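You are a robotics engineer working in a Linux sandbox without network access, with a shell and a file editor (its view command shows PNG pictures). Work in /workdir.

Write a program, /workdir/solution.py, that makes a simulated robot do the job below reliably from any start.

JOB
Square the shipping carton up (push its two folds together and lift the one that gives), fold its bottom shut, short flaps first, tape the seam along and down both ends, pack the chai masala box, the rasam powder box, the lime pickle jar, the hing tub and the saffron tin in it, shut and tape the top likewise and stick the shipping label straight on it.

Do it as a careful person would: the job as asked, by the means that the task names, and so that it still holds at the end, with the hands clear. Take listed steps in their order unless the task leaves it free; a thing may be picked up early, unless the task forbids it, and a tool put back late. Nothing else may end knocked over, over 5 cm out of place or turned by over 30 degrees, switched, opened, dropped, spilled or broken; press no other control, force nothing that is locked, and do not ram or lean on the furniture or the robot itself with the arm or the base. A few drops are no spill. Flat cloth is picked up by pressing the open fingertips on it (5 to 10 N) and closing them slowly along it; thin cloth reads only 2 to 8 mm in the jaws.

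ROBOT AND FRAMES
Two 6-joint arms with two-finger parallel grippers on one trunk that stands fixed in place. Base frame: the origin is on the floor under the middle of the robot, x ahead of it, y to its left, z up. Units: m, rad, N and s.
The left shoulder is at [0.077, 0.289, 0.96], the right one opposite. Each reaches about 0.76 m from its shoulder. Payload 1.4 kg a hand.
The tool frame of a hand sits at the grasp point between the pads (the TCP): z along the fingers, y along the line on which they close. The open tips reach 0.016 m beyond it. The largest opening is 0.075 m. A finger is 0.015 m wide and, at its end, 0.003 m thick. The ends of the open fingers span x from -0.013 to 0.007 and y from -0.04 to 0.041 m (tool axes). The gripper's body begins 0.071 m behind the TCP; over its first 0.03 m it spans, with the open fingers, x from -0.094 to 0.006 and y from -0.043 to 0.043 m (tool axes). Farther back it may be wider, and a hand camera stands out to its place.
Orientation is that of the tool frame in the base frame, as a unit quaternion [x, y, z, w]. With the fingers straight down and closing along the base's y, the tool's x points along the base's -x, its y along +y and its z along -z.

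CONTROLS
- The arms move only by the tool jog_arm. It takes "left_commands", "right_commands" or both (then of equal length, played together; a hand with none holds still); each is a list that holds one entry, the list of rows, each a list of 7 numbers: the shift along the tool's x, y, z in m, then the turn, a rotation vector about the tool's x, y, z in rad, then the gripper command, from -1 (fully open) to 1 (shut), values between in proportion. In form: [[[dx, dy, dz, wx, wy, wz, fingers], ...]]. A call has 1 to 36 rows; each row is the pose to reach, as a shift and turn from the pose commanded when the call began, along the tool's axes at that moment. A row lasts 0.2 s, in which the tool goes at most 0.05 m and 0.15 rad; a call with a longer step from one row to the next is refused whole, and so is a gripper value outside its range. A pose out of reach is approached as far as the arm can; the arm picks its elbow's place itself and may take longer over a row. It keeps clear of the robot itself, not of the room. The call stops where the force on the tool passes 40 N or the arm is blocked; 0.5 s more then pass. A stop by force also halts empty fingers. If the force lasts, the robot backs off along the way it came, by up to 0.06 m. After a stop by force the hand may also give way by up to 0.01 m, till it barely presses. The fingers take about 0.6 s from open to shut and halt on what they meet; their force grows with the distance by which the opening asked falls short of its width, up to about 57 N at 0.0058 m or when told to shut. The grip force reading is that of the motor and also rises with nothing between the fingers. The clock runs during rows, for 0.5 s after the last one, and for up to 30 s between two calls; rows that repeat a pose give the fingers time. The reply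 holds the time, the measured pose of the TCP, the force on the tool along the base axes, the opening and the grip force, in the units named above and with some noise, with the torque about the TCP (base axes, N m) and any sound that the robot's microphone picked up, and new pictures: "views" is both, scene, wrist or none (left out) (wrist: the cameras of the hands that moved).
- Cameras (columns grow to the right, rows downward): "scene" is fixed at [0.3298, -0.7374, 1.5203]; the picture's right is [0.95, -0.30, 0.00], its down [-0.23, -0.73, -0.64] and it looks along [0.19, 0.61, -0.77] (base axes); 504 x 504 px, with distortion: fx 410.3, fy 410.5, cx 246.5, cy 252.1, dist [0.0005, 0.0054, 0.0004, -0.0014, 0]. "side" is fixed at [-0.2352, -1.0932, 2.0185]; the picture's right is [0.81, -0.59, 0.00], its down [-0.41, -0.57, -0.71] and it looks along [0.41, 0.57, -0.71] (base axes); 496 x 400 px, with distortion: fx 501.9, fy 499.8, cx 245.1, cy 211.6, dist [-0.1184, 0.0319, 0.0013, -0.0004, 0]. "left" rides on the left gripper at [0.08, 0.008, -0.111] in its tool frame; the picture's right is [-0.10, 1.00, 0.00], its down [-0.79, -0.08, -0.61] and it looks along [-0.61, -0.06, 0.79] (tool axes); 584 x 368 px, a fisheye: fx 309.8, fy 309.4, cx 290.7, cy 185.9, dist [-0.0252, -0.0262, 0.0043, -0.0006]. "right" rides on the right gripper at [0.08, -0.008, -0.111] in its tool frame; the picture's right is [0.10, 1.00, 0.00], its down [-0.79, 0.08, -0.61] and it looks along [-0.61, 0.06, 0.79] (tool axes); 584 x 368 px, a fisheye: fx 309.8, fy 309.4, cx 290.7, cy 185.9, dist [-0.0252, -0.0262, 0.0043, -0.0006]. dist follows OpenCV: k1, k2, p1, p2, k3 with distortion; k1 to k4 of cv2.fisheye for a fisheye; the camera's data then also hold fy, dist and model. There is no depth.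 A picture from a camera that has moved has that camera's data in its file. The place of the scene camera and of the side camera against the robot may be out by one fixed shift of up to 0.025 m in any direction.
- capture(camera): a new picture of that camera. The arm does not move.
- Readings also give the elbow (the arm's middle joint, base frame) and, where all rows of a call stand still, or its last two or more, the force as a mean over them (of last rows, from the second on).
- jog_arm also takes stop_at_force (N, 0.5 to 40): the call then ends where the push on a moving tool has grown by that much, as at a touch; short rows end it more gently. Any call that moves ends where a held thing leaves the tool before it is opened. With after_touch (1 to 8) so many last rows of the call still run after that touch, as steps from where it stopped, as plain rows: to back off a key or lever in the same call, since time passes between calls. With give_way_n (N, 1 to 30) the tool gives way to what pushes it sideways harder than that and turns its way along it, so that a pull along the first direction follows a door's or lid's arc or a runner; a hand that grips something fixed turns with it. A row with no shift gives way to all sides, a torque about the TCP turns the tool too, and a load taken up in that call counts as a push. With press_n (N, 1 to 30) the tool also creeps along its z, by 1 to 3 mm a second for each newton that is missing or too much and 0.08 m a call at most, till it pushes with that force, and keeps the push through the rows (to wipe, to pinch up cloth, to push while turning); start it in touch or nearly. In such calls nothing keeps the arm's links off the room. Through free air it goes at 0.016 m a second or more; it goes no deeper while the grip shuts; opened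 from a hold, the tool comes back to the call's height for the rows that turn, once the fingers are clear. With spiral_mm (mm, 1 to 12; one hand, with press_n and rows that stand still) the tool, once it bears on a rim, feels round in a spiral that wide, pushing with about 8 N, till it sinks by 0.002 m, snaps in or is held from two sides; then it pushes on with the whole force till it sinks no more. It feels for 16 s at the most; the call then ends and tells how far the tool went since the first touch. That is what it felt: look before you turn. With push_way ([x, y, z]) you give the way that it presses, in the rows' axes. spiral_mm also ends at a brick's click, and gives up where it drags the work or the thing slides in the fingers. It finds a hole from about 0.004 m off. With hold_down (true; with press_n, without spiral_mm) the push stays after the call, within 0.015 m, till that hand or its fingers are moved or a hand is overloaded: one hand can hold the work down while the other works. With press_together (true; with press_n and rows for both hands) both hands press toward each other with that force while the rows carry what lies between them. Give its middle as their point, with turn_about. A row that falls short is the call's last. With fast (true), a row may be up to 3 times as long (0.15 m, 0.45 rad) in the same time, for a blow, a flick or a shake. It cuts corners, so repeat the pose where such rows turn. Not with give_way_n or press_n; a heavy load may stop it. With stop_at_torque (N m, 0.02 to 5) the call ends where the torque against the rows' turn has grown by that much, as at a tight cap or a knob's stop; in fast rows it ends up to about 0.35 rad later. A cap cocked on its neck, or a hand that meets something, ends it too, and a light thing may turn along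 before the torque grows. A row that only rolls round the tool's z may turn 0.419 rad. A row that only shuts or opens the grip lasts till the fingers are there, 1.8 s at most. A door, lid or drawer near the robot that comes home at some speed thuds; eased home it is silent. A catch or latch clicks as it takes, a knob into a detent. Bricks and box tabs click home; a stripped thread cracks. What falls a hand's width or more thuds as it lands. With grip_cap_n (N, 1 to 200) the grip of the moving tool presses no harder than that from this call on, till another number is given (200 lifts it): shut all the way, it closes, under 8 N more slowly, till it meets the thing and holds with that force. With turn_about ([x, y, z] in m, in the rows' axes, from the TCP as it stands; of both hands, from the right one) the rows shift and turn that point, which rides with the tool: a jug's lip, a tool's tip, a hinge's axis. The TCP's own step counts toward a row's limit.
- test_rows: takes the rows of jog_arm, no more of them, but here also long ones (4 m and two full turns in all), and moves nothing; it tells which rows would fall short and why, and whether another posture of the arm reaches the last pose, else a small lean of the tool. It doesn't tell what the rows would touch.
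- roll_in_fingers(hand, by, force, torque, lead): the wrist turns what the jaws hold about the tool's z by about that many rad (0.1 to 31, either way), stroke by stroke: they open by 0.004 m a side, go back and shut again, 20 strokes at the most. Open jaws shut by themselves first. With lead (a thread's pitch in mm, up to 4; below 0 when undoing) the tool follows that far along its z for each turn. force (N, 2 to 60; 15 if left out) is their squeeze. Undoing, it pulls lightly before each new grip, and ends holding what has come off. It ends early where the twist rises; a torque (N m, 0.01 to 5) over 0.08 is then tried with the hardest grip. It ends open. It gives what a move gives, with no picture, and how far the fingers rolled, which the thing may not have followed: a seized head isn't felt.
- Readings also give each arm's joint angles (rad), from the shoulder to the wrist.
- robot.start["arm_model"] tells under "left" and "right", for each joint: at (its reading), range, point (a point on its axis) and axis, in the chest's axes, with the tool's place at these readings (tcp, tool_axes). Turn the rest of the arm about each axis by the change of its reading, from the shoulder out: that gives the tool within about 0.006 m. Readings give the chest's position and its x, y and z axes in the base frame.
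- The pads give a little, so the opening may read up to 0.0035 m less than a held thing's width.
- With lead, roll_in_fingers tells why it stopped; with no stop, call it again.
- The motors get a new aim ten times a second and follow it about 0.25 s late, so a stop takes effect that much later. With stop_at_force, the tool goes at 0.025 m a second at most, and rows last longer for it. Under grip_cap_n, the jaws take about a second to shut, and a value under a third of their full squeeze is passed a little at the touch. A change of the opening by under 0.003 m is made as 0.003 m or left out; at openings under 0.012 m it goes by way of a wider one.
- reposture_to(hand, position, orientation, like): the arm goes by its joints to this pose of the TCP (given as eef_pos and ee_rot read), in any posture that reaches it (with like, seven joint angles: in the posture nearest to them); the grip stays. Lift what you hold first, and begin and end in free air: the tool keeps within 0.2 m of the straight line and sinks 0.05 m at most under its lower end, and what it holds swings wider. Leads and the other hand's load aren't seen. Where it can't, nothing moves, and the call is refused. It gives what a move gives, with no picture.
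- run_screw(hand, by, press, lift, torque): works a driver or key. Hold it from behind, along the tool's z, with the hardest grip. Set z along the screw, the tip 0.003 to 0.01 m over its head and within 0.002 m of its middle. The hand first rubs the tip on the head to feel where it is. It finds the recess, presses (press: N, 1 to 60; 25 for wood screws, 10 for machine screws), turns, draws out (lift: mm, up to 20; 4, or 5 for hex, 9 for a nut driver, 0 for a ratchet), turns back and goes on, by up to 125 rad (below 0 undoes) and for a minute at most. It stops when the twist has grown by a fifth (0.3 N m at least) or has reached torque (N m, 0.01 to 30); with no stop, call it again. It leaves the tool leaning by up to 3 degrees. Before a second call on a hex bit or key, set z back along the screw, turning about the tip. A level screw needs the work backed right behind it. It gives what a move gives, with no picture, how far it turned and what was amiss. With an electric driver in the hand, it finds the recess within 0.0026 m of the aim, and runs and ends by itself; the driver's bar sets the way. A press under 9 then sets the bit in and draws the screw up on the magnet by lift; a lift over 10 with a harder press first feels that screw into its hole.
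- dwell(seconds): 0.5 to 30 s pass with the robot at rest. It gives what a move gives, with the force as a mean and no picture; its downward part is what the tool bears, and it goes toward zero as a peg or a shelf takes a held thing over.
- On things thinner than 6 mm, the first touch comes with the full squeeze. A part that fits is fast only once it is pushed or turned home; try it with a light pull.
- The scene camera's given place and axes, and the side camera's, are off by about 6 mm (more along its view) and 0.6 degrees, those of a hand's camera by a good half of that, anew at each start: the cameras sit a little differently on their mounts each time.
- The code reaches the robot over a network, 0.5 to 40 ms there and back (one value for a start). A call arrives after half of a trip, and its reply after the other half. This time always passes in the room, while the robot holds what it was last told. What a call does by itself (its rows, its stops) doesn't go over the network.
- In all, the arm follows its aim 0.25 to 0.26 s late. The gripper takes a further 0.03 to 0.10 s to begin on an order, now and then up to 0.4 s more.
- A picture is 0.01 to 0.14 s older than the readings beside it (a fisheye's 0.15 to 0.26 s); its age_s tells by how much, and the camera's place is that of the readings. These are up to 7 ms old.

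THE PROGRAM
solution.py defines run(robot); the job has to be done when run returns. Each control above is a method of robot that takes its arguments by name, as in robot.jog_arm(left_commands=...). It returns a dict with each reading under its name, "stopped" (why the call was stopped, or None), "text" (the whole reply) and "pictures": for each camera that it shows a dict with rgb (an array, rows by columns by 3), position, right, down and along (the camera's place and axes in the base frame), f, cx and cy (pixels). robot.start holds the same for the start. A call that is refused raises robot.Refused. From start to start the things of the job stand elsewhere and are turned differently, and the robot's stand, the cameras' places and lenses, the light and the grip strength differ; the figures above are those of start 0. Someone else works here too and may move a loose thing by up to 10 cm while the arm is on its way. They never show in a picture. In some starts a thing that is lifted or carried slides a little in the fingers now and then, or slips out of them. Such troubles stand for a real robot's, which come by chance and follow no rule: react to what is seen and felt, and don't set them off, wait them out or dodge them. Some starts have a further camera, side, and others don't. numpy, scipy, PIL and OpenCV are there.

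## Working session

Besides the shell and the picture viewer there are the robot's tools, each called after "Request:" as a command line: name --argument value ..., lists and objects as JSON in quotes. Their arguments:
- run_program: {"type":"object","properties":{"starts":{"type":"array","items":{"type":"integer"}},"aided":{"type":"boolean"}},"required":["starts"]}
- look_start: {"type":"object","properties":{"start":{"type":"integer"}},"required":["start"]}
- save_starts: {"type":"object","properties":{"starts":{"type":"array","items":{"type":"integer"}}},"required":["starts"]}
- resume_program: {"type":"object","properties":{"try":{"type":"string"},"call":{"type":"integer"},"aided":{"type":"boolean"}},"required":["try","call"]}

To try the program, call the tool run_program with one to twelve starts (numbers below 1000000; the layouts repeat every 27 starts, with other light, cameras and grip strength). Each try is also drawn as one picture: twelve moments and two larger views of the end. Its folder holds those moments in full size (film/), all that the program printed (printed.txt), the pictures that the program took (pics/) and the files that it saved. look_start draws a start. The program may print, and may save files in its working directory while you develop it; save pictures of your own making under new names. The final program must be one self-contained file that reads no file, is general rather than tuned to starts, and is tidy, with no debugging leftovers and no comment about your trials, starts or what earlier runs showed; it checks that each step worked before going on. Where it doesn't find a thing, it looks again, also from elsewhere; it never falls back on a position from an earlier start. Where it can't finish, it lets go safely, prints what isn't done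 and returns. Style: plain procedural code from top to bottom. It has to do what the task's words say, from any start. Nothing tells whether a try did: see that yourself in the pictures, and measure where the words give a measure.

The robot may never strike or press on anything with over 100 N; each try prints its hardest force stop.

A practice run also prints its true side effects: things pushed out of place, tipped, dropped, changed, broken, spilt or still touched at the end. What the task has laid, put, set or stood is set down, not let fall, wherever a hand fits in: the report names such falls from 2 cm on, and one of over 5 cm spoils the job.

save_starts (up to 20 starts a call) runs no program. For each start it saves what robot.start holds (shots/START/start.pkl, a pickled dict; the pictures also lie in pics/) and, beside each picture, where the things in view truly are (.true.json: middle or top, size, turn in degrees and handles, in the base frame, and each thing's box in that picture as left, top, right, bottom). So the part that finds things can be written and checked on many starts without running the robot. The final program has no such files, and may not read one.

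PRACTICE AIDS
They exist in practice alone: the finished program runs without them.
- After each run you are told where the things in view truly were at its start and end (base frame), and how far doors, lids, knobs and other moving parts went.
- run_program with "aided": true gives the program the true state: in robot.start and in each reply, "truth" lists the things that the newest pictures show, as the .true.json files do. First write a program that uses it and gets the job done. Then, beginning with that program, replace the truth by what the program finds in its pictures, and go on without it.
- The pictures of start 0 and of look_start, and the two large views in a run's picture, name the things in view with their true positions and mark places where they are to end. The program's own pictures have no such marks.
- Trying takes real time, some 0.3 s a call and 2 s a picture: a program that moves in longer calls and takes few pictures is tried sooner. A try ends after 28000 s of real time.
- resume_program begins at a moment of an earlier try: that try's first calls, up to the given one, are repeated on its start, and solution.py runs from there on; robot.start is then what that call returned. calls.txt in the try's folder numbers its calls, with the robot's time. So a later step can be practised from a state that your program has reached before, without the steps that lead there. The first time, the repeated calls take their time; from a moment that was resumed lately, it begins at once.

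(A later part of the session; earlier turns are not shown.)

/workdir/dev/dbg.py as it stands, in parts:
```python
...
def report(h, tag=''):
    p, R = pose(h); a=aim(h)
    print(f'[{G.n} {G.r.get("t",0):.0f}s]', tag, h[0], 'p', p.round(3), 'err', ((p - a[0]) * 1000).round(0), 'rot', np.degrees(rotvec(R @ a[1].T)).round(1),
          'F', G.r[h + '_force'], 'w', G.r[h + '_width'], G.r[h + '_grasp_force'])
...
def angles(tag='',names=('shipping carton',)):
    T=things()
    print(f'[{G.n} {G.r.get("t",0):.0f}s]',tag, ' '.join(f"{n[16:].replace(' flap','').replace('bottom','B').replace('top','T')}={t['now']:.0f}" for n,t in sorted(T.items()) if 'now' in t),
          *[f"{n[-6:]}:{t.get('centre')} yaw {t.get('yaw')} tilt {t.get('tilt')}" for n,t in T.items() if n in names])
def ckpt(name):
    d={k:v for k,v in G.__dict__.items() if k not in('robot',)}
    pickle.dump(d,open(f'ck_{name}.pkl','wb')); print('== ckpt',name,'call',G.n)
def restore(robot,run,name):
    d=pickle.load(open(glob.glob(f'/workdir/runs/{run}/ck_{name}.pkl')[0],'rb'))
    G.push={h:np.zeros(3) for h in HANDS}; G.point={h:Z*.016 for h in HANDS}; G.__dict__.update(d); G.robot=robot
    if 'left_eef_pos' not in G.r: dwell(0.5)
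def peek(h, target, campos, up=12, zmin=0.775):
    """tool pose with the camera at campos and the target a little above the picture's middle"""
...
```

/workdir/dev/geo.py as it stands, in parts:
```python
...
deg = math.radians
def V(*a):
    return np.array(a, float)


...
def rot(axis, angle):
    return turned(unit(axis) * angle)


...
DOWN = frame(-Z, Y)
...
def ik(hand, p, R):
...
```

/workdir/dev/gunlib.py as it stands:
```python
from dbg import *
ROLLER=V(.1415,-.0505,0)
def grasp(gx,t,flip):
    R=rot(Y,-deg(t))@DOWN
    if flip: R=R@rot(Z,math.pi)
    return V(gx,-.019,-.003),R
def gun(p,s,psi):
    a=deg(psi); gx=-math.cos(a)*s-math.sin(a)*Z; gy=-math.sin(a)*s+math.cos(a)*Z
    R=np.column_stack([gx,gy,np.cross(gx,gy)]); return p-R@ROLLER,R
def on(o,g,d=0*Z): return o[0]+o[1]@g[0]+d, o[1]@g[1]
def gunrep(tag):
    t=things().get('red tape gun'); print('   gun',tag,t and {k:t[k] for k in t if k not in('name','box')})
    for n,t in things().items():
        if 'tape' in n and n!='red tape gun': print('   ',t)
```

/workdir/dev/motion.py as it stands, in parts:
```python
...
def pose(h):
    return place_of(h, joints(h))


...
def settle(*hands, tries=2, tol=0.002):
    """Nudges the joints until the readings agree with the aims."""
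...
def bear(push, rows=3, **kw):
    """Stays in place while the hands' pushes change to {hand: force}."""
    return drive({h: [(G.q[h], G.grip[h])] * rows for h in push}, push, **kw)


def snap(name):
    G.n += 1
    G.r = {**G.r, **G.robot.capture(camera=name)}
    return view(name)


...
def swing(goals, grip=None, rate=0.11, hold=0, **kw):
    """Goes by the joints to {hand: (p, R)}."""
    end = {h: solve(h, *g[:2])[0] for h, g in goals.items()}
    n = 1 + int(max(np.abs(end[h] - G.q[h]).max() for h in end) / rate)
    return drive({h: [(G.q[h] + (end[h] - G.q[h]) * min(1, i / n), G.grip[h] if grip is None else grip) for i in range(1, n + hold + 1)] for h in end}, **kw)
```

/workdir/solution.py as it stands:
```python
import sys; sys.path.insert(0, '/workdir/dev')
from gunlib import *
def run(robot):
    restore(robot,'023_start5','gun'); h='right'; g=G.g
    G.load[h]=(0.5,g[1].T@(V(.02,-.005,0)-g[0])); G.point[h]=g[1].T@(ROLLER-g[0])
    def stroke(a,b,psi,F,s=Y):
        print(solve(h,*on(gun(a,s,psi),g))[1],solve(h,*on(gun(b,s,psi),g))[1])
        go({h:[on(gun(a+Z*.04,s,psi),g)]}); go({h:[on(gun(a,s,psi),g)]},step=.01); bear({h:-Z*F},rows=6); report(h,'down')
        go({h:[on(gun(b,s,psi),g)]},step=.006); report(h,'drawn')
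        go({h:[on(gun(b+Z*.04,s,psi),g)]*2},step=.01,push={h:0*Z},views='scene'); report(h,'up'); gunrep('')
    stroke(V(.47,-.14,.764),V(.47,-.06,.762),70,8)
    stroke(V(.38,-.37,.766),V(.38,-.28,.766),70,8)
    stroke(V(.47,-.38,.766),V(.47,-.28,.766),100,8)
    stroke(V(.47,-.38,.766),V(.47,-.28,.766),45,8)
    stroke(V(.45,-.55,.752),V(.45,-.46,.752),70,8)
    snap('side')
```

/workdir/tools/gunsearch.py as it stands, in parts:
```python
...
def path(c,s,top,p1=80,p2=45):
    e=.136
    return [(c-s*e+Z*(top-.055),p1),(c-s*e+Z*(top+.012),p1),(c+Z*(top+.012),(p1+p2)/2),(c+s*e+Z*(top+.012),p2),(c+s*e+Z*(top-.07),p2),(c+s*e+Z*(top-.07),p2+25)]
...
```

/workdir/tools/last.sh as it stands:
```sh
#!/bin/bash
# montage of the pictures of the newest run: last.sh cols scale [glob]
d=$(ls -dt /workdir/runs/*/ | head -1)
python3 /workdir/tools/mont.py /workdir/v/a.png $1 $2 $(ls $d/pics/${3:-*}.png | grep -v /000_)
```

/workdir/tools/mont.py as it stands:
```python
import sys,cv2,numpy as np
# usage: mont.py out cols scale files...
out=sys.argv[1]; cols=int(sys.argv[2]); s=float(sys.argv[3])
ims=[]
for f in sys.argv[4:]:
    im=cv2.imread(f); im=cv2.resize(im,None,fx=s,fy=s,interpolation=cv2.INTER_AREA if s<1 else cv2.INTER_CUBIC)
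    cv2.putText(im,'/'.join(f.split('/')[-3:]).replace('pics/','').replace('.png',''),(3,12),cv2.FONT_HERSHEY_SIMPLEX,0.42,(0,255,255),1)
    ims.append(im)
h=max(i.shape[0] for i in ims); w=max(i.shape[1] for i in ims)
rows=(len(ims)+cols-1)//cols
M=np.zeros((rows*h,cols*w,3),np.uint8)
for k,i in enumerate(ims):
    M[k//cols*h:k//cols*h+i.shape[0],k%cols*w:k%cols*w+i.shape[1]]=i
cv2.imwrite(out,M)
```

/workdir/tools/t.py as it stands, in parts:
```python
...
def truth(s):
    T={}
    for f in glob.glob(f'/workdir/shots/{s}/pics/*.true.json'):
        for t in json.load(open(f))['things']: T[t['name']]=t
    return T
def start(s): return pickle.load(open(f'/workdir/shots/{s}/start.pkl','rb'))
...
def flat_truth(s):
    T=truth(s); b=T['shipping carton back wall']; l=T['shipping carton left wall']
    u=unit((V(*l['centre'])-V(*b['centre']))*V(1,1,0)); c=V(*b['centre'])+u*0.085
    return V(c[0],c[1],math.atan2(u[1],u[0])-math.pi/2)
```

View /workdir/v/a.png

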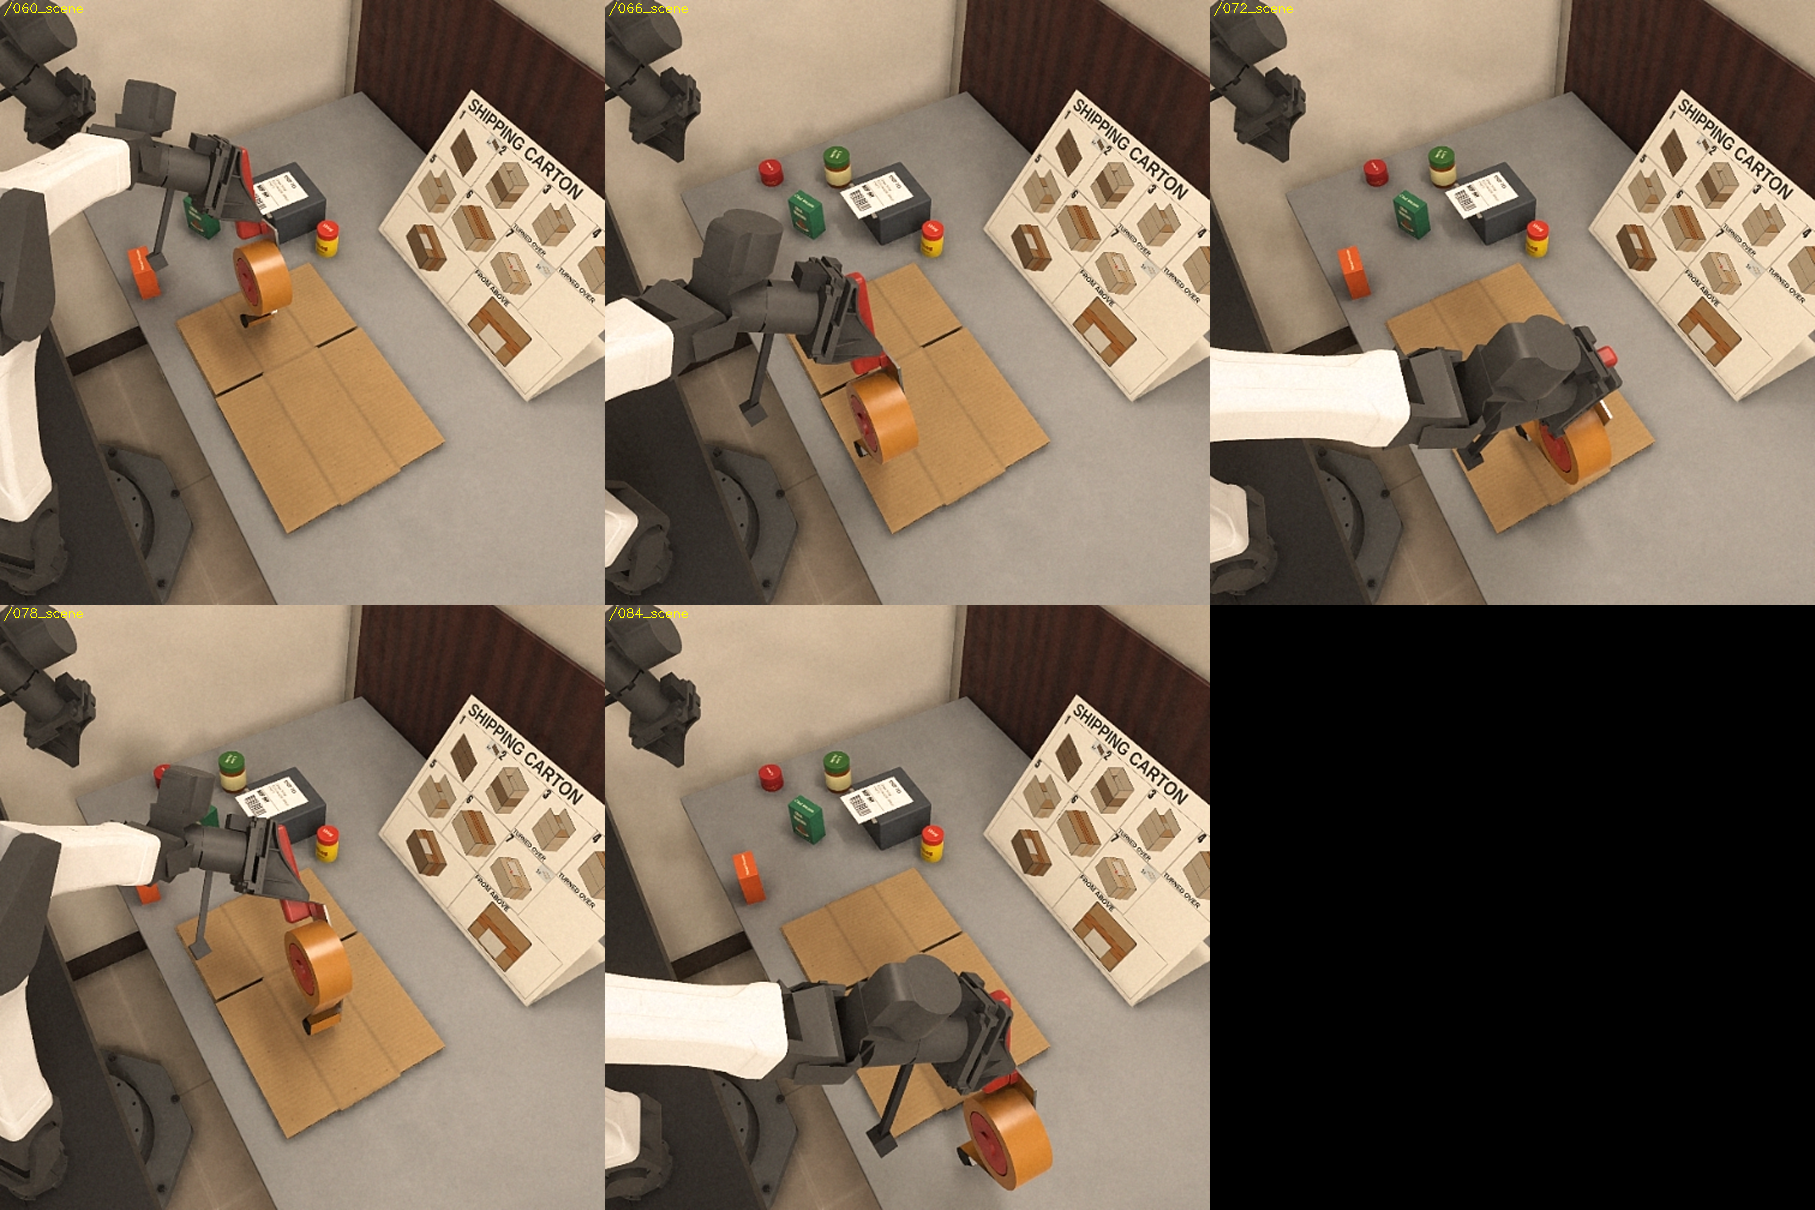

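```bash
cd /workdir
cat runs/020_start5/solution.py; cat runs/021_start5/solution.py; cat runs/021_start5/printed.txt
```

```text
import sys; sys.path.insert(0, '/workdir/dev')
from dbg import *
def run(robot):
    restore(robot,'011_start5','cal')
    f=G.flat; A=rot(Z,f[2]); W=lambda x,y,z: V(f[0],f[1],TABLE)+A@V(x,y,z)
    RL=rot(Y,deg(-12))@lean(-90,15,-90); RR=rot(Y,deg(-5))@lean(90,-8,90); hz=.001
    swing({'left':tip(W(0,.217,.1),RL),'right':tip(W(0,-.22,.1),RR)})
    go({'left':[tip(W(0,.217,.012),RL)],'right':[tip(W(0,-.225,hz+.005),RR)]}); settle('left','right')
    go({'left':[tip(W(0,.208,0),RL)]*3,'right':[tip(W(0,-.215,hz),RR)]*3},step=0.005,push={'left':V(0,0,-5)})
    go({'right':[tip(W(0,-.207,hz),RR)]*3},step=0.005,push={'right':V(0,3,0),'left':V(0,-3,-5)})
    bear({'left':V(0,-8,-6),'right':V(0,8,0)},rows=4)
    go({'right':[tip(W(0,-.207,0.035),RR)]*2},step=0.005)
    bear({'left':V(0,-29,-6),'right':V(0,29,-1)},rows=8,views='scene'); angles('crack')
    bear({'left':V(0,-14,-5),'right':V(0,14,-1)},rows=4,views='scene'); angles('13')
    RR2=lean(80,27,80); RL2=rot(Y,deg(-15))@lean(-90,30,-90)
    def at(t,ph,b,sl=0,sr=0):
        B=V(0,b,.004); u=V(0,math.cos(deg(ph)),math.sin(deg(ph))); a=deg(180-t+ph); w=V(0,math.cos(a),math.sin(a)); n=V(0,w[2],-w[1])
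        pl=B+.24*u+sl*w+n*0.007 if sl else B+.243*u-Z*.004
        pr=B+(.17-sr)*w-n*0.007*min(1,t/60)+w*0.003*max(0,1-t/60)
        k=np.clip((t-15)/60,0,1)
        return {'left':tip(W(*pl),between((X,RL),(X,RL2),np.clip((t-45)/40,0,1))[1]),'right':tip(W(*pr),between((X,RR),(X,RR2),k)[1])}
    def path(L,F,down=0):
        S=[at(*x) for x in L]; d=unit(S[-1]['left'][0]-S[-1]['right'][0])
        go({h:[s[h] for s in S] for h in HANDS},step=0.012,push={'left':-F*d-Z*down,'right':F*d},views='scene')
        tl,tr=[pose(h)[0]+pose(h)[1][:,2]*.016 for h in HANDS]
        angles(f'{L[-1]} AC {np.linalg.norm(tl-tr):.3f} aim {np.linalg.norm(S[-1]["left"][0]+S[-1]["left"][1][:,2]*.016-S[-1]["right"][0]-S[-1]["right"][1][:,2]*.016):.3f}')
    path([(20,0,-.035),(30,0,-.04)],11,5)
    path([(45,0,-.05),(60,0,-.06)],7,4)
    path([(75,0,-.07,0,.01)],4,2)
    ckpt('s75')
    path([(85,5,-.07,0.012,.012),(100,20,-.07,.012,.012)],3)
    path([(110,30,-.07,0.012,.012),(120,40,-.07,.012,.012)],3)
    snap('side')
    path([(100,20,-.07,0.012,.012),(90,0,-.07,.012,.012)],0)
    go({'left':[(aim('left')[0]+V(0,.04,.02),RL2)],'right':[(aim('right')[0]+V(0,-.09,.02),RR2)]},views='scene'); angles('free')
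    dwell(10); snap('side'); angles('free')
    ckpt('sq')
import sys; sys.path.insert(0, '/workdir/dev')
from dbg import *
def run(robot):
    restore(robot,'020_start5','s75')
    f=G.flat; A=rot(Z,f[2]); W=lambda x,y,z: V(f[0],f[1],TABLE)+A@V(x,y,z)
    RL=rot(Y,deg(-12))@lean(-90,15,-90); RR=rot(Y,deg(-5))@lean(90,-8,90); hz=.001
    RR2=lean(80,27,80); RL2=rot(Y,deg(-15))@lean(-90,30,-90)
    def at(t,ph,b,sl=0,sr=0):
        B=V(0,b,.004); u=V(0,math.cos(deg(ph)),math.sin(deg(ph))); a=deg(180-t+ph); w=V(0,math.cos(a),math.sin(a)); n=V(0,w[2],-w[1])
        pl=B+.24*u+sl*w+n*0.007 if sl else B+.243*u-Z*.004
        pr=B+(.17-sr)*w-n*0.007*min(1,t/60)+w*0.003*max(0,1-t/60)
        k=np.clip((t-15)/60,0,1)
        return {'left':tip(W(*pl),between((X,RL),(X,RL2),np.clip((t-45)/40,0,1))[1]),'right':tip(W(*pr),between((X,RR),(X,RR2),k)[1])}
    def path(L,F,down=0):
        S=[at(*x) for x in L]; d=unit(S[-1]['left'][0]-S[-1]['right'][0])
        go({h:[s[h] for s in S] for h in HANDS},step=0.012,push={'left':-F*d-Z*down,'right':F*d},views='scene')
        tl,tr=[pose(h)[0]+pose(h)[1][:,2]*.016 for h in HANDS]
        angles(f'{L[-1]} AC {np.linalg.norm(tl-tr):.3f} aim {np.linalg.norm(S[-1]["left"][0]+S[-1]["left"][1][:,2]*.016-S[-1]["right"][0]-S[-1]["right"][1][:,2]*.016):.3f}')
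    RL2=rot(Y,deg(-30))@lean(-90,35,-90); RR2=rot(Y,deg(-12))@lean(90,27,90)
    path([(85,5,-.06,0.012,.012),(100,20,-.05,.012,.012)],3)
    path([(110,30,-.04,0.012,.012),(120,38,-.02,.012,.012)],3)
    path([(135,50,0,0.012,.012),(150,62,.02,.012,.012)],3)
    snap('side'); dwell(3)
    for h in HANDS: report(h)
    path([(135,50,0,0.012,.012),(120,38,-.02,.012,.012),(100,20,-.05,0.012,.012),(90,0,-.06,.012,.012)],0)
    go({'left':[(aim('left')[0]+V(0,.04,.02),RL2)],'right':[(aim('right')[0]+V(0,-.11,.04),RR2)]},views='scene'); angles('free')
    dwell(10); snap('side'); angles('free')
    dwell(30); snap('side'); angles('free')
    ckpt('sq')
[27 61s] (100, 20, -0.05, 0.012, 0.012) AC 0.264 aim 0.271 back T=0 back wall=83 front B=1 left B=0 left T=0 left wall=97 right B=-0 right wall=97 carton:[0.489, -0.126, 0.803] yaw -85.0 tilt 22
[28 63s] (120, 38, -0.02, 0.012, 0.012) AC 0.212 aim 0.223 back wall=60 front B=1 front T=0 left B=0 left T=0 left wall=120 right B=-0 right wall=120 carton:[0.489, -0.117, 0.834] yaw -82.0 tilt 39
[29 65s] (150, 62, 0.02, 0.012, 0.012) AC 0.170 aim 0.148 back wall=45 front B=1 front T=0 left B=0 left T=0 left wall=135 right B=-0 right wall=135 carton:[0.488, -0.089, 0.87] yaw -72.0 tilt 67
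[31 68s]  l p [ 0.479 -0.031  0.981] err [7. 6. 2.] rot [ 1.6 -0.8  1.5] F [-6.8, 10.3, -1.7] w 0.0 45.0
[31 68s]  r p [ 0.486 -0.199  0.909] err [ 10. -14.  -7.] rot [-2.  -0.7 -1.4] F [7.1, -6.7, -2.0] w 0.0 45.1
[32 73s] (90, 0, -0.06, 0.012, 0.012) AC 0.302 aim 0.293 back wall=92 front T=0 left B=0 left T=0 left wall=88 right B=-0 right T=-0 right wall=88 carton:[0.477, -0.101, 0.767] yaw -89.0 tilt 12
[33 74s] free front B=1 front T=0 left B=0 left T=0 left wall=72 right B=-0 right wall=72 carton:[0.475, -0.099, 0.742] yaw -88.0 tilt 0
[35 85s] free front B=1 front T=0 left B=0 left T=0 left wall=72 right B=-0 right wall=72 carton:[0.475, -0.099, 0.742] yaw -88.0 tilt 0
[37 116s] free front B=1 front T=0 left B=0 left T=0 left wall=72 right B=-0 right wall=72 carton:[0.475, -0.099, 0.742] yaw -88.0 tilt 0
== ckpt sq call 37
```

View /workdir/runs/021_start5/film.png

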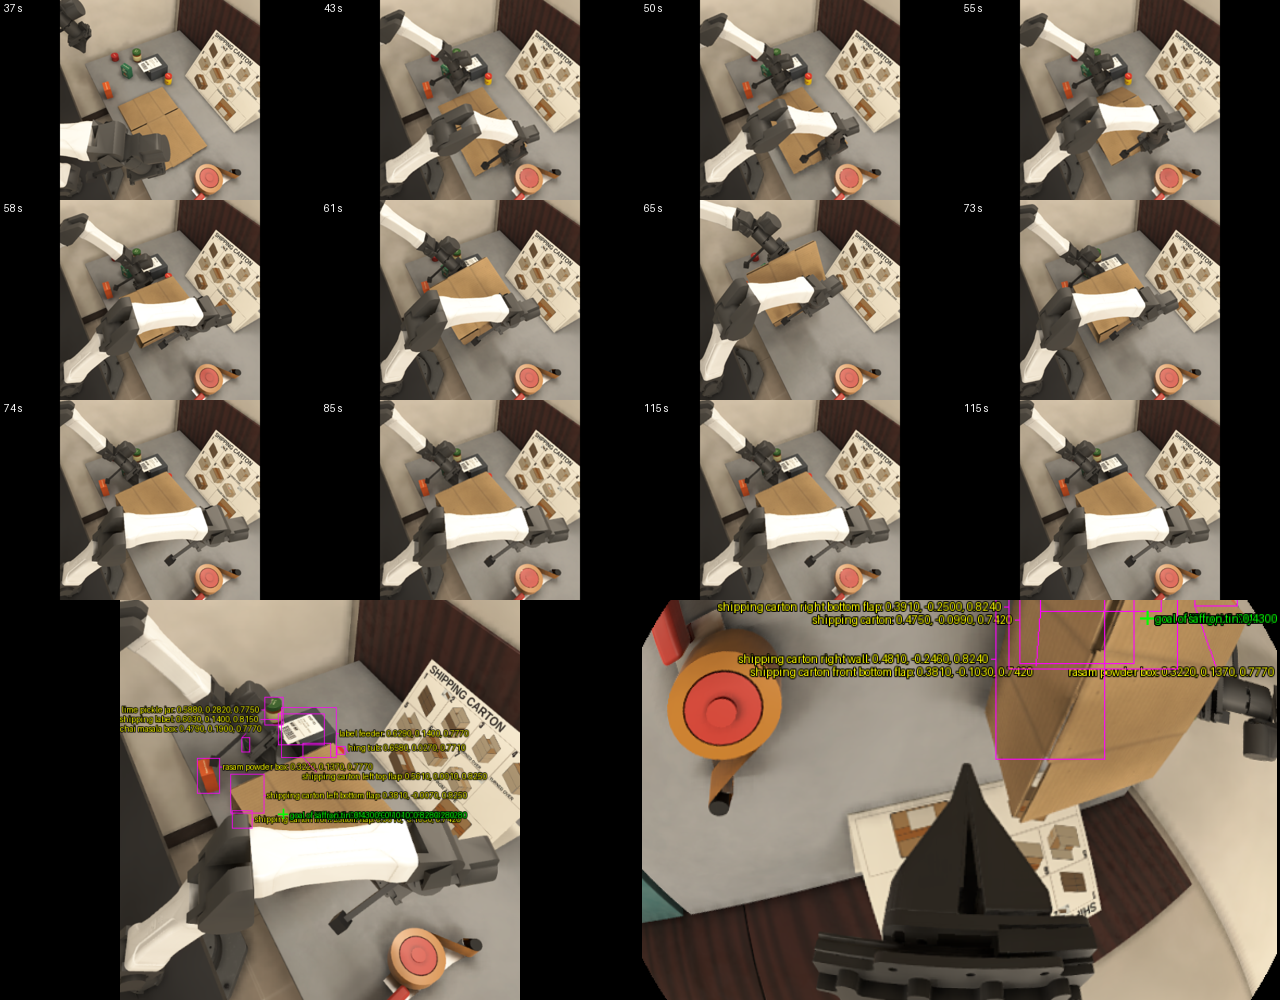

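```bash
cd /workdir; cat tools/plan.py; ls -t v | head -30; python3 - <<'EOF'
import sys; sys.path.insert(0,'tools')
from t import *
for s in range(27):
    T=truth(s); f=flat_truth(s)
    print(s, 'flat %.2f %.2f %4.0f'%(f[0],f[1],math.degrees(f[2])), ' '.join('%s(%.2f,%.2f)'%(n.split()[0][:3],*T[n]['centre'][:2]) for n in ('chai masala box','rasam powder box','lime pickle jar','hing tub','saffron tin','label feeder') if n in T), T.get('label feeder',{}).get('yaw'), 'side' in start(s)['pictures'])
EOF
```

```text
from t import *
ims=[]
S=330
def px(P): P=np.atleast_2d(P); return np.round(np.stack([(0.45-P[:,1])*S,(0.8-P[:,0])*S],1)).astype(np.int32)
def rect(c,s,yaw): return np.array([V(*c[:2],0)+rot(Z,yaw)@V(a*s[0]/2,b*s[1]/2,0) for a,b in((1,1),(1,-1),(-1,-1),(-1,1))])
for s in range(27):
    T=truth(s); f=flat_truth(s); im=np.full((int(.62*S),int(1.15*S),3),255,np.uint8)
    cv2.rectangle(im,(0,0),(im.shape[1]-1,im.shape[0]-1),(0,0,0))
    cv2.polylines(im,[px(rect(f,(.27,.41),f[2]))],True,(40,110,170),1); cv2.polylines(im,[px(rect(f,(.1,.41),f[2]))],True,(40,110,170),1)
    cv2.circle(im,tuple(px(V(*f[:2],0)+rot(Z,f[2])@V(0,.205,0))[0].tolist()),3,(255,0,0),-1)
    for n,col in (('chai masala box',(0,140,0)),('rasam powder box',(0,120,255)),('label feeder',(0,0,0)),('shipping label',(160,160,160))):
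        t=T.get(n); t and cv2.polylines(im,[px(rect(t['centre'],t['size'],deg(t['yaw'])))],True,col,1)
    for n,col in (('lime pickle jar',(0,200,120)),('hing tub',(0,200,220)),('saffron tin',(0,0,220))):
        t=T.get(n); t and cv2.circle(im,tuple(px(V(*t['centre']))[0].tolist()),int(t['size'][0]/2*S),col,1)
    t=T.get('red tape gun')
    if t: cv2.polylines(im,[px(rect(t['centre'],t['size'],deg(t['yaw'])))],True,(0,0,255),1)
    if s in(0,5): print(t)
    cv2.putText(im,str(s),(3,14),0,0.5,(0,0,0))
    ims.append(im)
cv2.imwrite('/workdir/v/a.png',grid(ims,4))
a.png
pnp.pkl
b.png
c.png
0 flat 0.53 -0.24    0 cha(0.56,0.28) ras(0.38,0.16) lim(0.53,0.02) hin(0.45,0.17) saf(0.57,0.16) lab(0.68,0.09) -90.0 True
1 flat 0.54 -0.26   -2 cha(0.36,-0.05) ras(0.43,0.23) lim(0.51,0.03) hin(0.43,0.07) saf(0.46,0.15) lab(0.62,0.05) -99.0 True
2 flat 0.52 -0.20    4 cha(0.43,0.08) ras(0.42,0.26) lim(0.55,0.10) hin(0.41,0.17) saf(0.60,0.26) None True
3 flat 0.44 -0.26   -9 cha(0.33,0.05) ras(0.36,0.28) lim(0.36,0.15) hin(0.52,0.26) saf(0.45,0.04) None True
4 flat 0.49 -0.17  -13 cha(0.36,0.27) ras(0.45,0.15) lim(0.37,0.03) hin(0.32,0.18) saf(0.50,0.40) lab(0.61,0.23) -65.0 True
5 flat 0.48 -0.19    0 cha(0.48,0.19) ras(0.33,0.11) lim(0.59,0.28) hin(0.66,0.03) saf(0.47,0.35) lab(0.63,0.14) -90.0 True
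6 flat 0.50 -0.22   19 cha(0.54,0.25) ras(0.42,0.09) lim(0.72,-0.01) hin(0.40,0.21) saf(0.64,0.26) None True
7 flat 0.44 -0.29   -2 cha(0.36,0.02) ras(0.56,0.20) lim(0.42,0.09) hin(0.39,0.25) saf(0.40,0.17) None True
8 flat 0.45 -0.20   21 cha(0.42,0.13) ras(0.32,0.21) lim(0.40,0.35) hin(0.45,0.23) saf(0.49,0.33) lab(0.61,0.15) -117.0 True
9 flat 0.46 -0.29    9 cha(0.41,0.18) ras(0.48,0.27) lim(0.45,0.01) hin(0.44,0.09) saf(0.37,0.25) None True
10 flat 0.45 -0.27   -8 cha(0.31,-0.04) ras(0.37,0.30) lim(0.37,0.05) hin(0.34,0.14) saf(0.60,0.19) lab(0.55,0.06) -78.0 True
11 flat 0.44 -0.25  -13 cha(0.30,0.03) ras(0.47,0.04) lim(0.43,0.17) hin(0.31,0.13) saf(0.63,0.20) None True
12 flat 0.51 -0.08   85 cha(0.40,0.29) ras(0.49,0.31) lim(0.43,0.17) hin(0.34,0.12) saf(0.60,0.32) None True
13 flat 0.54 -0.13 -260 cha(0.43,0.31) ras(0.52,0.06) lim(0.40,0.07) hin(0.42,0.39) saf(0.57,0.36) None True
14 flat 0.53 -0.21   21 cha(0.51,0.14) ras(0.49,0.22) lim(0.41,0.30) hin(0.59,0.34) saf(0.52,0.30) None True
15 flat 0.51 -0.19   -6 cha(0.48,0.18) ras(0.47,0.10) lim(0.40,0.28) hin(0.58,0.13) saf(0.63,0.29) None True
16 flat 0.39 -0.22   -4 cha(0.55,0.21) ras(0.29,0.25) lim(0.27,0.07) hin(0.36,0.19) saf(0.41,0.12) None True
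17 flat 0.48 -0.24   23 cha(0.36,0.12) ras(0.53,0.30) lim(0.37,0.04) hin(0.45,0.10) saf(0.48,0.19) None True
18 flat 0.53 -0.24    0 cha(0.39,0.25) ras(0.39,0.02) lim(0.47,0.00) hin(0.58,0.17) saf(0.40,0.17) None True
19 flat 0.49 -0.21    5 cha(0.45,0.14) ras(0.45,0.27) lim(0.43,0.05) hin(0.60,0.08) saf(0.55,0.23) None True
20 flat 0.47 -0.23    9 cha(0.29,0.21) ras(0.42,0.07) lim(0.46,0.16) hin(0.30,0.11) saf(0.66,0.02) None True
21 flat 0.49 -0.22   -0 cha(0.42,0.24) ras(0.53,0.17) lim(0.46,0.07) hin(0.35,0.08) saf(0.57,0.36) None True
22 flat 0.51 -0.23  -24 cha(0.41,0.26) ras(0.39,0.11) lim(0.47,0.08) hin(0.51,0.16) saf(0.59,0.26) None True
23 flat 0.52 -0.23  -32 cha(0.46,0.25) ras(0.43,0.15) lim(0.43,0.05) hin(0.51,0.14) saf(0.36,-0.07) lab(0.65,0.05) -91.0 True
24 flat 0.40 -0.23   -1 cha(0.34,0.24) ras(0.54,0.35) lim(0.35,0.32) hin(0.51,0.02) saf(0.38,0.10) lab(0.52,0.17) -86.0 True
25 flat 0.52 -0.26   11 cha(0.46,0.05) ras(0.40,0.17) lim(0.51,0.19) hin(0.54,0.02) saf(0.44,0.28) None True
26 flat 0.54 -0.23   14 cha(0.43,0.14) ras(0.56,0.30) lim(0.48,0.30) hin(0.52,0.03) saf(0.63,0.29) None True
```

```bash
cd /workdir; cat > tools/tipsearch.py <<'EOF'
from t import *
import itertools
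def lean(heading, tilt, roll=0.0): return rot(Z, deg(heading)) @ rot(Y, -deg(tilt)) @ DOWN @ rot(Z, deg(roll))
def margin(h,cx,cy,psi,a,roll,dl,z0,z1,dx):
    s=1 if h=='left' else -1; A=rot(Z,deg(psi)); ms=[]
    for th in (0,30,60,90):
        R=A@rot(Y,deg(th-90+dl))@lean(-90*s,a,roll)
        c=V(cx,cy,z0+(z1-z0)*th/90+(0.04 if 0<th<90 else 0))+A@V(dx*(th/90-.5),s*.124,0)
        q,m=ik(h,c-R[:,2]*.016,R); ms.append(m)
    return min(ms),ms
for (cx,cy,psi) in ((.48,-.2,0),(.48,-.2,-15),(.48,-.2,-25),(.48,-.1,0),(.48,-.1,-12),(.44,-.2,-15),(.52,-.2,-15)):
  for z0,z1,dx in ((.87,.88,0),(.90,.84,0)):
    out=[]
    for h in ('left','right'):
        best=[]
        for a in (30,40,50,60,70):
            b=max(((margin(h,cx,cy,psi,a,roll,dl,z0,z1,dx)[0],roll,dl) for roll in (0,180) for dl in range(-10,40,5)))
            best.append('%d:%.2f/%d/%d'%(a,*b))
        out.append(h[0]+' '+' '.join(best))
    print(cx,cy,psi,z0,z1,'|',' | '.join(out))
EOF
cd tools; python3 tipsearch.py
```

```text
0.48 -0.2 0 0.87 0.88 | l 30:0.08/0/0 40:0.15/0/5 50:0.32/0/15 60:0.47/0/25 70:0.39/0/25 | r 30:0.02/180/5 40:-0.01/180/5 50:-0.01/180/0 60:-0.20/180/0 70:-0.62/180/10
0.48 -0.2 0 0.9 0.84 | l 30:0.16/0/0 40:0.36/0/10 50:0.42/0/15 60:0.48/0/25 70:0.41/0/20 | r 30:0.13/180/5 40:0.11/180/5 50:0.09/180/0 60:-0.11/180/0 70:-0.65/180/10
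0.48 -0.2 -15 0.87 0.88 | l 30:-0.01/180/-5 40:0.09/180/-5 50:0.19/180/0 60:0.23/180/-5 70:0.22/0/0 | r 30:0.08/180/15 40:0.18/180/15 50:0.17/180/15 60:0.21/180/10 70:0.05/180/10
0.48 -0.2 -15 0.9 0.84 | l 30:0.09/180/-5 40:0.15/180/-5 50:0.25/180/0 60:0.24/180/-10 70:0.34/0/5 | r 30:0.26/180/15 40:0.30/180/15 50:0.28/180/15 60:0.22/180/15 70:0.07/180/15
0.48 -0.2 -25 0.87 0.88 | l 30:-0.33/180/-10 40:-0.33/180/-10 50:-0.30/0/-10 60:-0.30/0/-10 70:-0.35/0/-10 | r 30:0.16/180/25 40:0.22/180/25 50:0.27/180/25 60:0.34/180/20 70:0.21/180/30
0.48 -0.2 -25 0.9 0.84 | l 30:-0.25/180/-10 40:-0.24/0/-10 50:-0.22/0/-10 60:-0.23/0/-10 70:-0.29/0/-10 | r 30:0.18/180/25 40:0.27/180/25 50:0.38/180/25 60:0.38/180/25 70:0.27/0/25
0.48 -0.1 0 0.87 0.88 | l 30:0.12/0/10 40:0.21/0/15 50:0.29/0/20 60:0.37/0/25 70:0.30/0/25 | r 30:0.02/180/10 40:0.14/180/10 50:0.14/180/10 60:0.17/180/5 70:0.04/180/0
0.48 -0.1 0 0.9 0.84 | l 30:0.24/0/10 40:0.33/0/15 50:0.42/0/20 60:0.44/0/25 70:0.32/0/20 | r 30:0.16/180/10 40:0.25/180/10 50:0.25/180/10 60:0.21/180/5 70:0.05/180/5
0.48 -0.1 -12 0.87 0.88 | l 30:0.08/180/5 40:0.14/180/5 50:0.23/180/5 60:0.33/180/5 70:0.30/180/5 | r 30:0.16/180/20 40:0.20/180/20 50:0.27/180/20 60:0.36/180/20 70:0.25/180/25
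0.48 -0.1 -12 0.9 0.84 | l 30:0.17/180/5 40:0.23/180/5 50:0.30/180/5 60:0.39/180/5 70:0.31/0/10 | r 30:0.28/180/20 40:0.36/180/20 50:0.41/180/20 60:0.43/180/20 70:0.31/0/20
0.44 -0.2 -15 0.87 0.88 | l 30:0.02/180/0 40:0.19/180/5 50:0.21/180/10 60:0.24/0/10 70:0.32/0/15 | r 30:0.14/180/20 40:0.15/180/20 50:0.23/180/15 60:0.16/180/15 70:0.05/180/15
0.44 -0.2 -15 0.9 0.84 | l 30:0.20/180/5 40:0.21/180/10 50:0.21/180/15 60:0.32/0/10 70:0.33/0/10 | r 30:0.20/180/20 40:0.29/180/15 50:0.33/180/15 60:0.19/180/20 70:0.08/180/20
0.52 -0.2 -15 0.87 0.88 | l 30:-0.19/180/-10 40:-0.13/180/-10 50:-0.09/180/-10 60:-0.04/0/-10 70:0.19/0/-10 | r 30:0.06/180/15 40:0.10/180/10 50:0.20/180/10 60:0.19/180/5 70:0.08/180/5
0.52 -0.2 -15 0.9 0.84 | l 30:-0.11/180/-10 40:-0.07/180/-10 50:-0.05/0/-10 60:0.15/0/-10 70:0.24/0/-10 | r 30:0.18/180/15 40:0.22/180/10 50:0.30/180/10 60:0.25/180/5 70:0.09/180/10
```

```bash
cd /workdir; cat > dev/tipping.py <<'EOF'
from gunlib import *
SIDE={'left':1.0,'right':-1.0}
def clamp_pose(h,c,A,th,o,gap=0.0,a=40,dl=10):
    B=A@rot(Y,deg(th)); s=SIDE[h]
    return tip(c+B@o+A@V(0,s*(.124+gap),0), B@rot(Y,deg(dl-90))@lean(-90*s,a,180))
def tip_over(c,psi,far,low,o,goal,gpsi,F=8):
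    A=rot(Z,psi); u=A@Y
    at=lambda c,A,th,gap=0.0,up=0: {h:clamp_pose(h,c+Z*up,A,th,o,gap) for h in HANDS}
    def run(S,**kw): go({h:[s[h] for s in S] for h in HANDS},**kw)
    swing(at(c,A,0,.06,.04),grip=-0.6)
    run([at(c,A,0,.02)]); settle(*HANDS)
    run([at(c,A,0,0)],step=.008); bear({h:-SIDE[h]*F*u for h in HANDS},rows=5,views='scene'); angles('clamped')
    for h in HANDS: report(h)
    S=[]
    for th in (0,15,30,45,60,75,90):
        k=th/90; B=rot(Z,psi+(gpsi-psi)*k)
        p=c+(V(*goal,0)-c)*k; p[2]=TABLE+far*math.sin(deg(th))+low*math.cos(deg(th))+.02
        S.append(at(p,B,th))
    u=B@Y
    run(S[:4],step=.02,turn=.09,views='scene'); angles('45')
    run(S[4:],step=.02,turn=.09,push={h:-SIDE[h]*F*u for h in HANDS},views='scene'); angles('90')
    for h in HANDS: report(h)
    p[2]-=.024
    run([at(p,B,90)]*2,step=.008,views='scene'); angles('down')
    bear({h:0*u for h in HANDS},rows=4)
    run([at(p,B,90,.03),at(p,B,90,.06,.08)],step=.02,views='scene'); angles('free')
EOF
cat > solution.py <<'EOF'
import sys; sys.path.insert(0, '/workdir/dev')
from tipping import *
def run(robot):
    restore(robot,'021_start5','sq')
    go({'left':[(V(.42,.1,1.0),aim('left')[1])],'right':[(V(.42,-.40,.98),aim('right')[1])]})
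    tip_over(V(.476,-.139,.829),deg(2),.136,.089,V(-.02,0,.04),(.46,-.15),deg(0))
    swing({'left': (V(0.3, 0.2, 1.05), lean(-20, 35)), 'right': (V(0.28, -0.48, 1.05), lean(-20, 35))},views='scene'); angles('end'); snap('side')
    ckpt('stand')
EOF
```

```text
(no output)
```

Request:
resume_program --try "021_start5" --call 37 --aided true

```text
start 5: the program ran to its end; ended at 142 s after 14 calls; force stops 0; side effects: none; picture: runs/027_start5/film.png
truly, at the start (base frame, m): shipping carton middle [0.478, -0.105, 0.742], turned -90.0 degrees; chai masala box middle [0.479, 0.19, 0.777], turned -68.0 degrees; shipping carton inside top [0.433, -0.105, 0.828], turned -90.0 degrees; rasam powder box middle [0.333, 0.112, 0.777], turned 81.0 degrees; lime pickle jar middle [0.588, 0.282, 0.775], turned -138.0 degrees; hing tub middle [0.658, 0.027, 0.771], turned -71.0 degrees; saffron tin middle [0.469, 0.352, 0.758], turned 96.0 degrees; shipping label middle [0.603, 0.14, 0.815], turned -90.0 degrees; shipping carton left bottom flap middle [0.388, -0.07, 0.749], turned to 0.0 degrees (shut 90.0, open 0.0); shipping carton front bottom flap middle [0.384, -0.105, 0.742], turned to 0.0 degrees (shut 90.0, open 0.0); shipping carton left wall middle [0.478, -0.07, 0.749], turned to 2.0 degrees (shut 90.0, open 0.0); shipping carton back bottom flap middle [0.384, -0.275, 0.752], turned to 0.0 degrees (shut 90.0, open 0.0); shipping carton right bottom flap middle [0.388, -0.31, 0.745], turned to -0.0 degrees (shut 90.0, open 0.0); shipping carton back wall middle [0.478, -0.275, 0.752], turned to 178.0 degrees (shut 90.0, open 0.0); label feeder middle [0.629, 0.14, 0.777], turned -90.0 degrees; shipping carton left top flap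 middle [0.568, -0.07, 0.749], turned to 0.0 degrees (shut 90.0, open 0.0)
truly, at the end (base frame, m): shipping carton middle [0.336, -0.108, 0.876], turned -74.0 degrees; chai masala box middle [0.479, 0.19, 0.777], turned -68.0 degrees; shipping carton inside top [0.42, -0.084, 0.921], turned -74.0 degrees; rasam powder box middle [0.322, 0.137, 0.777], turned 82.0 degrees; lime pickle jar middle [0.588, 0.282, 0.775], turned -138.0 degrees; hing tub middle [0.658, 0.027, 0.771], turned -71.0 degrees; saffron tin middle [0.469, 0.352, 0.758], turned 96.0 degrees; shipping label middle [0.603, 0.14, 0.815], turned -90.0 degrees; shipping carton left bottom flap middle [0.388, -0.012, 0.966], turned to 0.0 degrees (shut 90.0, open 0.0); shipping carton left wall middle [0.388, -0.012, 0.876], turned to 59.3 degrees (shut 90.0, open 0.0); shipping carton right bottom flap middle [0.453, -0.246, 0.966], turned to -0.0 degrees (shut 90.0, open 0.0); shipping carton front bottom flap middle [0.337, -0.108, 0.97], turned to 0.6 degrees (shut 90.0, open 0.0); shipping carton right wall middle [0.453, -0.246, 0.876], turned to 59.3 degrees (shut 90.0, open 0.0); shipping carton left top flap middle [0.388, -0.012, 0.787], turned to -0.5 degrees (shut 90.0, open 0.0); red tape gun middle [0.487, -0.526, 0.769], turned 10.0 degrees; shipping carton right top flap middle [0.453, -0.246, 0.787], turned to -0.0 degrees (shut 90.0, open 0.0)
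truly, parts that move: shipping carton left bottom flap turns from 90 (shut) to 0 (open) degrees: 0 at the start, 0 to 0 on the way, 0 at the end; shipping carton front bottom flap turns from 90 (shut) to 0 (open) degrees: 0 at the start, 0 to 0.9 on the way, 0.6 at the end; shipping carton left wall turns from 90 (shut) to 0 (open) degrees: 2 at the start, 2 to 135 on the way, 59.3 at the end; shipping carton back bottom flap turns from 90 (shut) to 0 (open) degrees: 0 at the start, 0 to 0.1 on the way, 0.1 at the end; shipping carton right bottom flap turns from 90 (shut) to 0 (open) degrees: -0 at the start, -0 to -0 on the way, -0 at the end; shipping carton back wall turns from 90 (shut) to 0 (open) degrees: 178 at the start, 45 to 178 on the way, 120.7 at the end; shipping carton left top flap turns from 90 (shut) to 0 (open) degrees: 0 at the start, -0.5 to 0 on the way, -0.5 at the end; shipping carton right wall turns from 90 (shut) to 0 (open) degrees: 72.4 at the start, 36.6 to 135 on the way, 59.3 at the end
 2 -0.044 [-0.28  0.93  0.94  1.58  0.93  1.22] [ 0.5021 -0.2843  0.9281]
   !! reach right 2 -0.156 [-0.27  1.03  0.8   1.69  0.95  1.24] [ 0.5021 -0.2843  0.9281]
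[46 133s] 90 back B=0 back wall=141 front B=1 left B=0 left T=-0 left wall=39 right B=-0 right wall=39 carton:[0.365, -0.089, 0.873] yaw -65.0 tilt 73
[46 133s]  l p [ 0.498 -0.048  0.946] err [ -4. -32.  18.] rot [-5.9 -5.2 -4.7] F [-10.2, 3.3, -0.1] w 0.0605 0.0
[46 133s]  r p [ 0.538 -0.269  0.927] err [36. 15. -1.] rot [ 2.6 -9.9 -0.7] F [-5.9, 1.4, -1.2] w 0.0594 0.1
   !! reach left 0 0.009 [0.37 0.96 0.93 1.12 0.86 2.05] [ 0.5021 -0.0157  0.9041]
   !! reach left 0 0.009 [0.37 0.96 0.94 1.1  0.86 2.05] [ 0.5021 -0.0157  0.9041]
   !! reach left 0 0.009 [0.37 0.97 0.96 1.08 0.86 2.05] [ 0.5021 -0.0157  0.9041]
   !! reach left 0 0.009 [0.37 0.97 0.98 1.06 0.86 2.05] [ 0.5021 -0.0157  0.9041]
   !! reach right 0 -0.134 [-0.27  1.03  0.82  1.67  0.95  1.24] [ 0.5021 -0.2843  0.9041]
   !! reach right 0 -0.112 [-0.27  1.04  0.84  1.65  0.95  1.24] [ 0.5021 -0.2843  0.9041]
   !! reach right 0 -0.09 [-0.27  1.04  0.86  1.63  0.95  1.24] [ 0.5021 -0.2843  0.9041]
   !! reach right 0 -0.07 [-0.27  1.04  0.88  1.6   0.95  1.24] [ 0.5021 -0.2843  0.9041]
   !! reach left 1 0.009 [0.37 0.97 0.98 1.06 0.86 2.05] [ 0.5021 -0.0157  0.9041]
   !! reach right 1 -0.07 [-0.27  1.04  0.88  1.6   0.95  1.24] [ 0.5021 -0.2843  0.9041]
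[47 135s] down back B=0 back T=0 back wall=143 front B=1 left B=0 left wall=37 right B=-0 right wall=37 carton:[0.36, -0.081, 0.875] yaw -69.0 tilt 83
   !! reach right 0 -0.122 [-0.3   1.08  0.81  1.66  0.96  1.21] [ 0.5021 -0.3143  0.9041]
   !! reach right 0 -0.181 [-0.33  1.13  0.72  1.72  0.97  1.17] [ 0.5021 -0.3143  0.9041]
   !! reach right 1 -0.274 [-0.35  1.15  0.61  1.81  0.98  1.16] [ 0.5021 -0.3443  0.9841]
   !! reach right 1 -0.401 [-0.36  1.21  0.43  1.94  0.98  1.15] [ 0.5021 -0.3443  0.9841]
   !! reach right 1 -0.535 [-0.37  1.27  0.24  2.07  0.99  1.13] [ 0.5021 -0.3443  0.9841]
   !! reach right 1 -0.568 [-0.38  1.25  0.24  2.1   0.99  1.12] [ 0.5021 -0.3443  0.9841]
   !! reach right 1 -0.601 [-0.39  1.22  0.24  2.14  1.    1.11] [ 0.5021 -0.3443  0.9841]
[49 138s] free back B=0 back wall=121 front B=1 left B=0 left wall=59 right B=-0 right wall=59 carton:[0.336, -0.108, 0.876] yaw -74.0 tilt 90
[50 142s] end front B=1 left B=0 left T=-0 left wall=59 right B=-0 right T=-0 right wall=59 carton:[0.336, -0.108, 0.876] yaw -74.0 tilt 90
== ckpt stand call 51
```

```bash
cd /workdir; tools/last.sh 4 0.9
```

```text
(no output)
```

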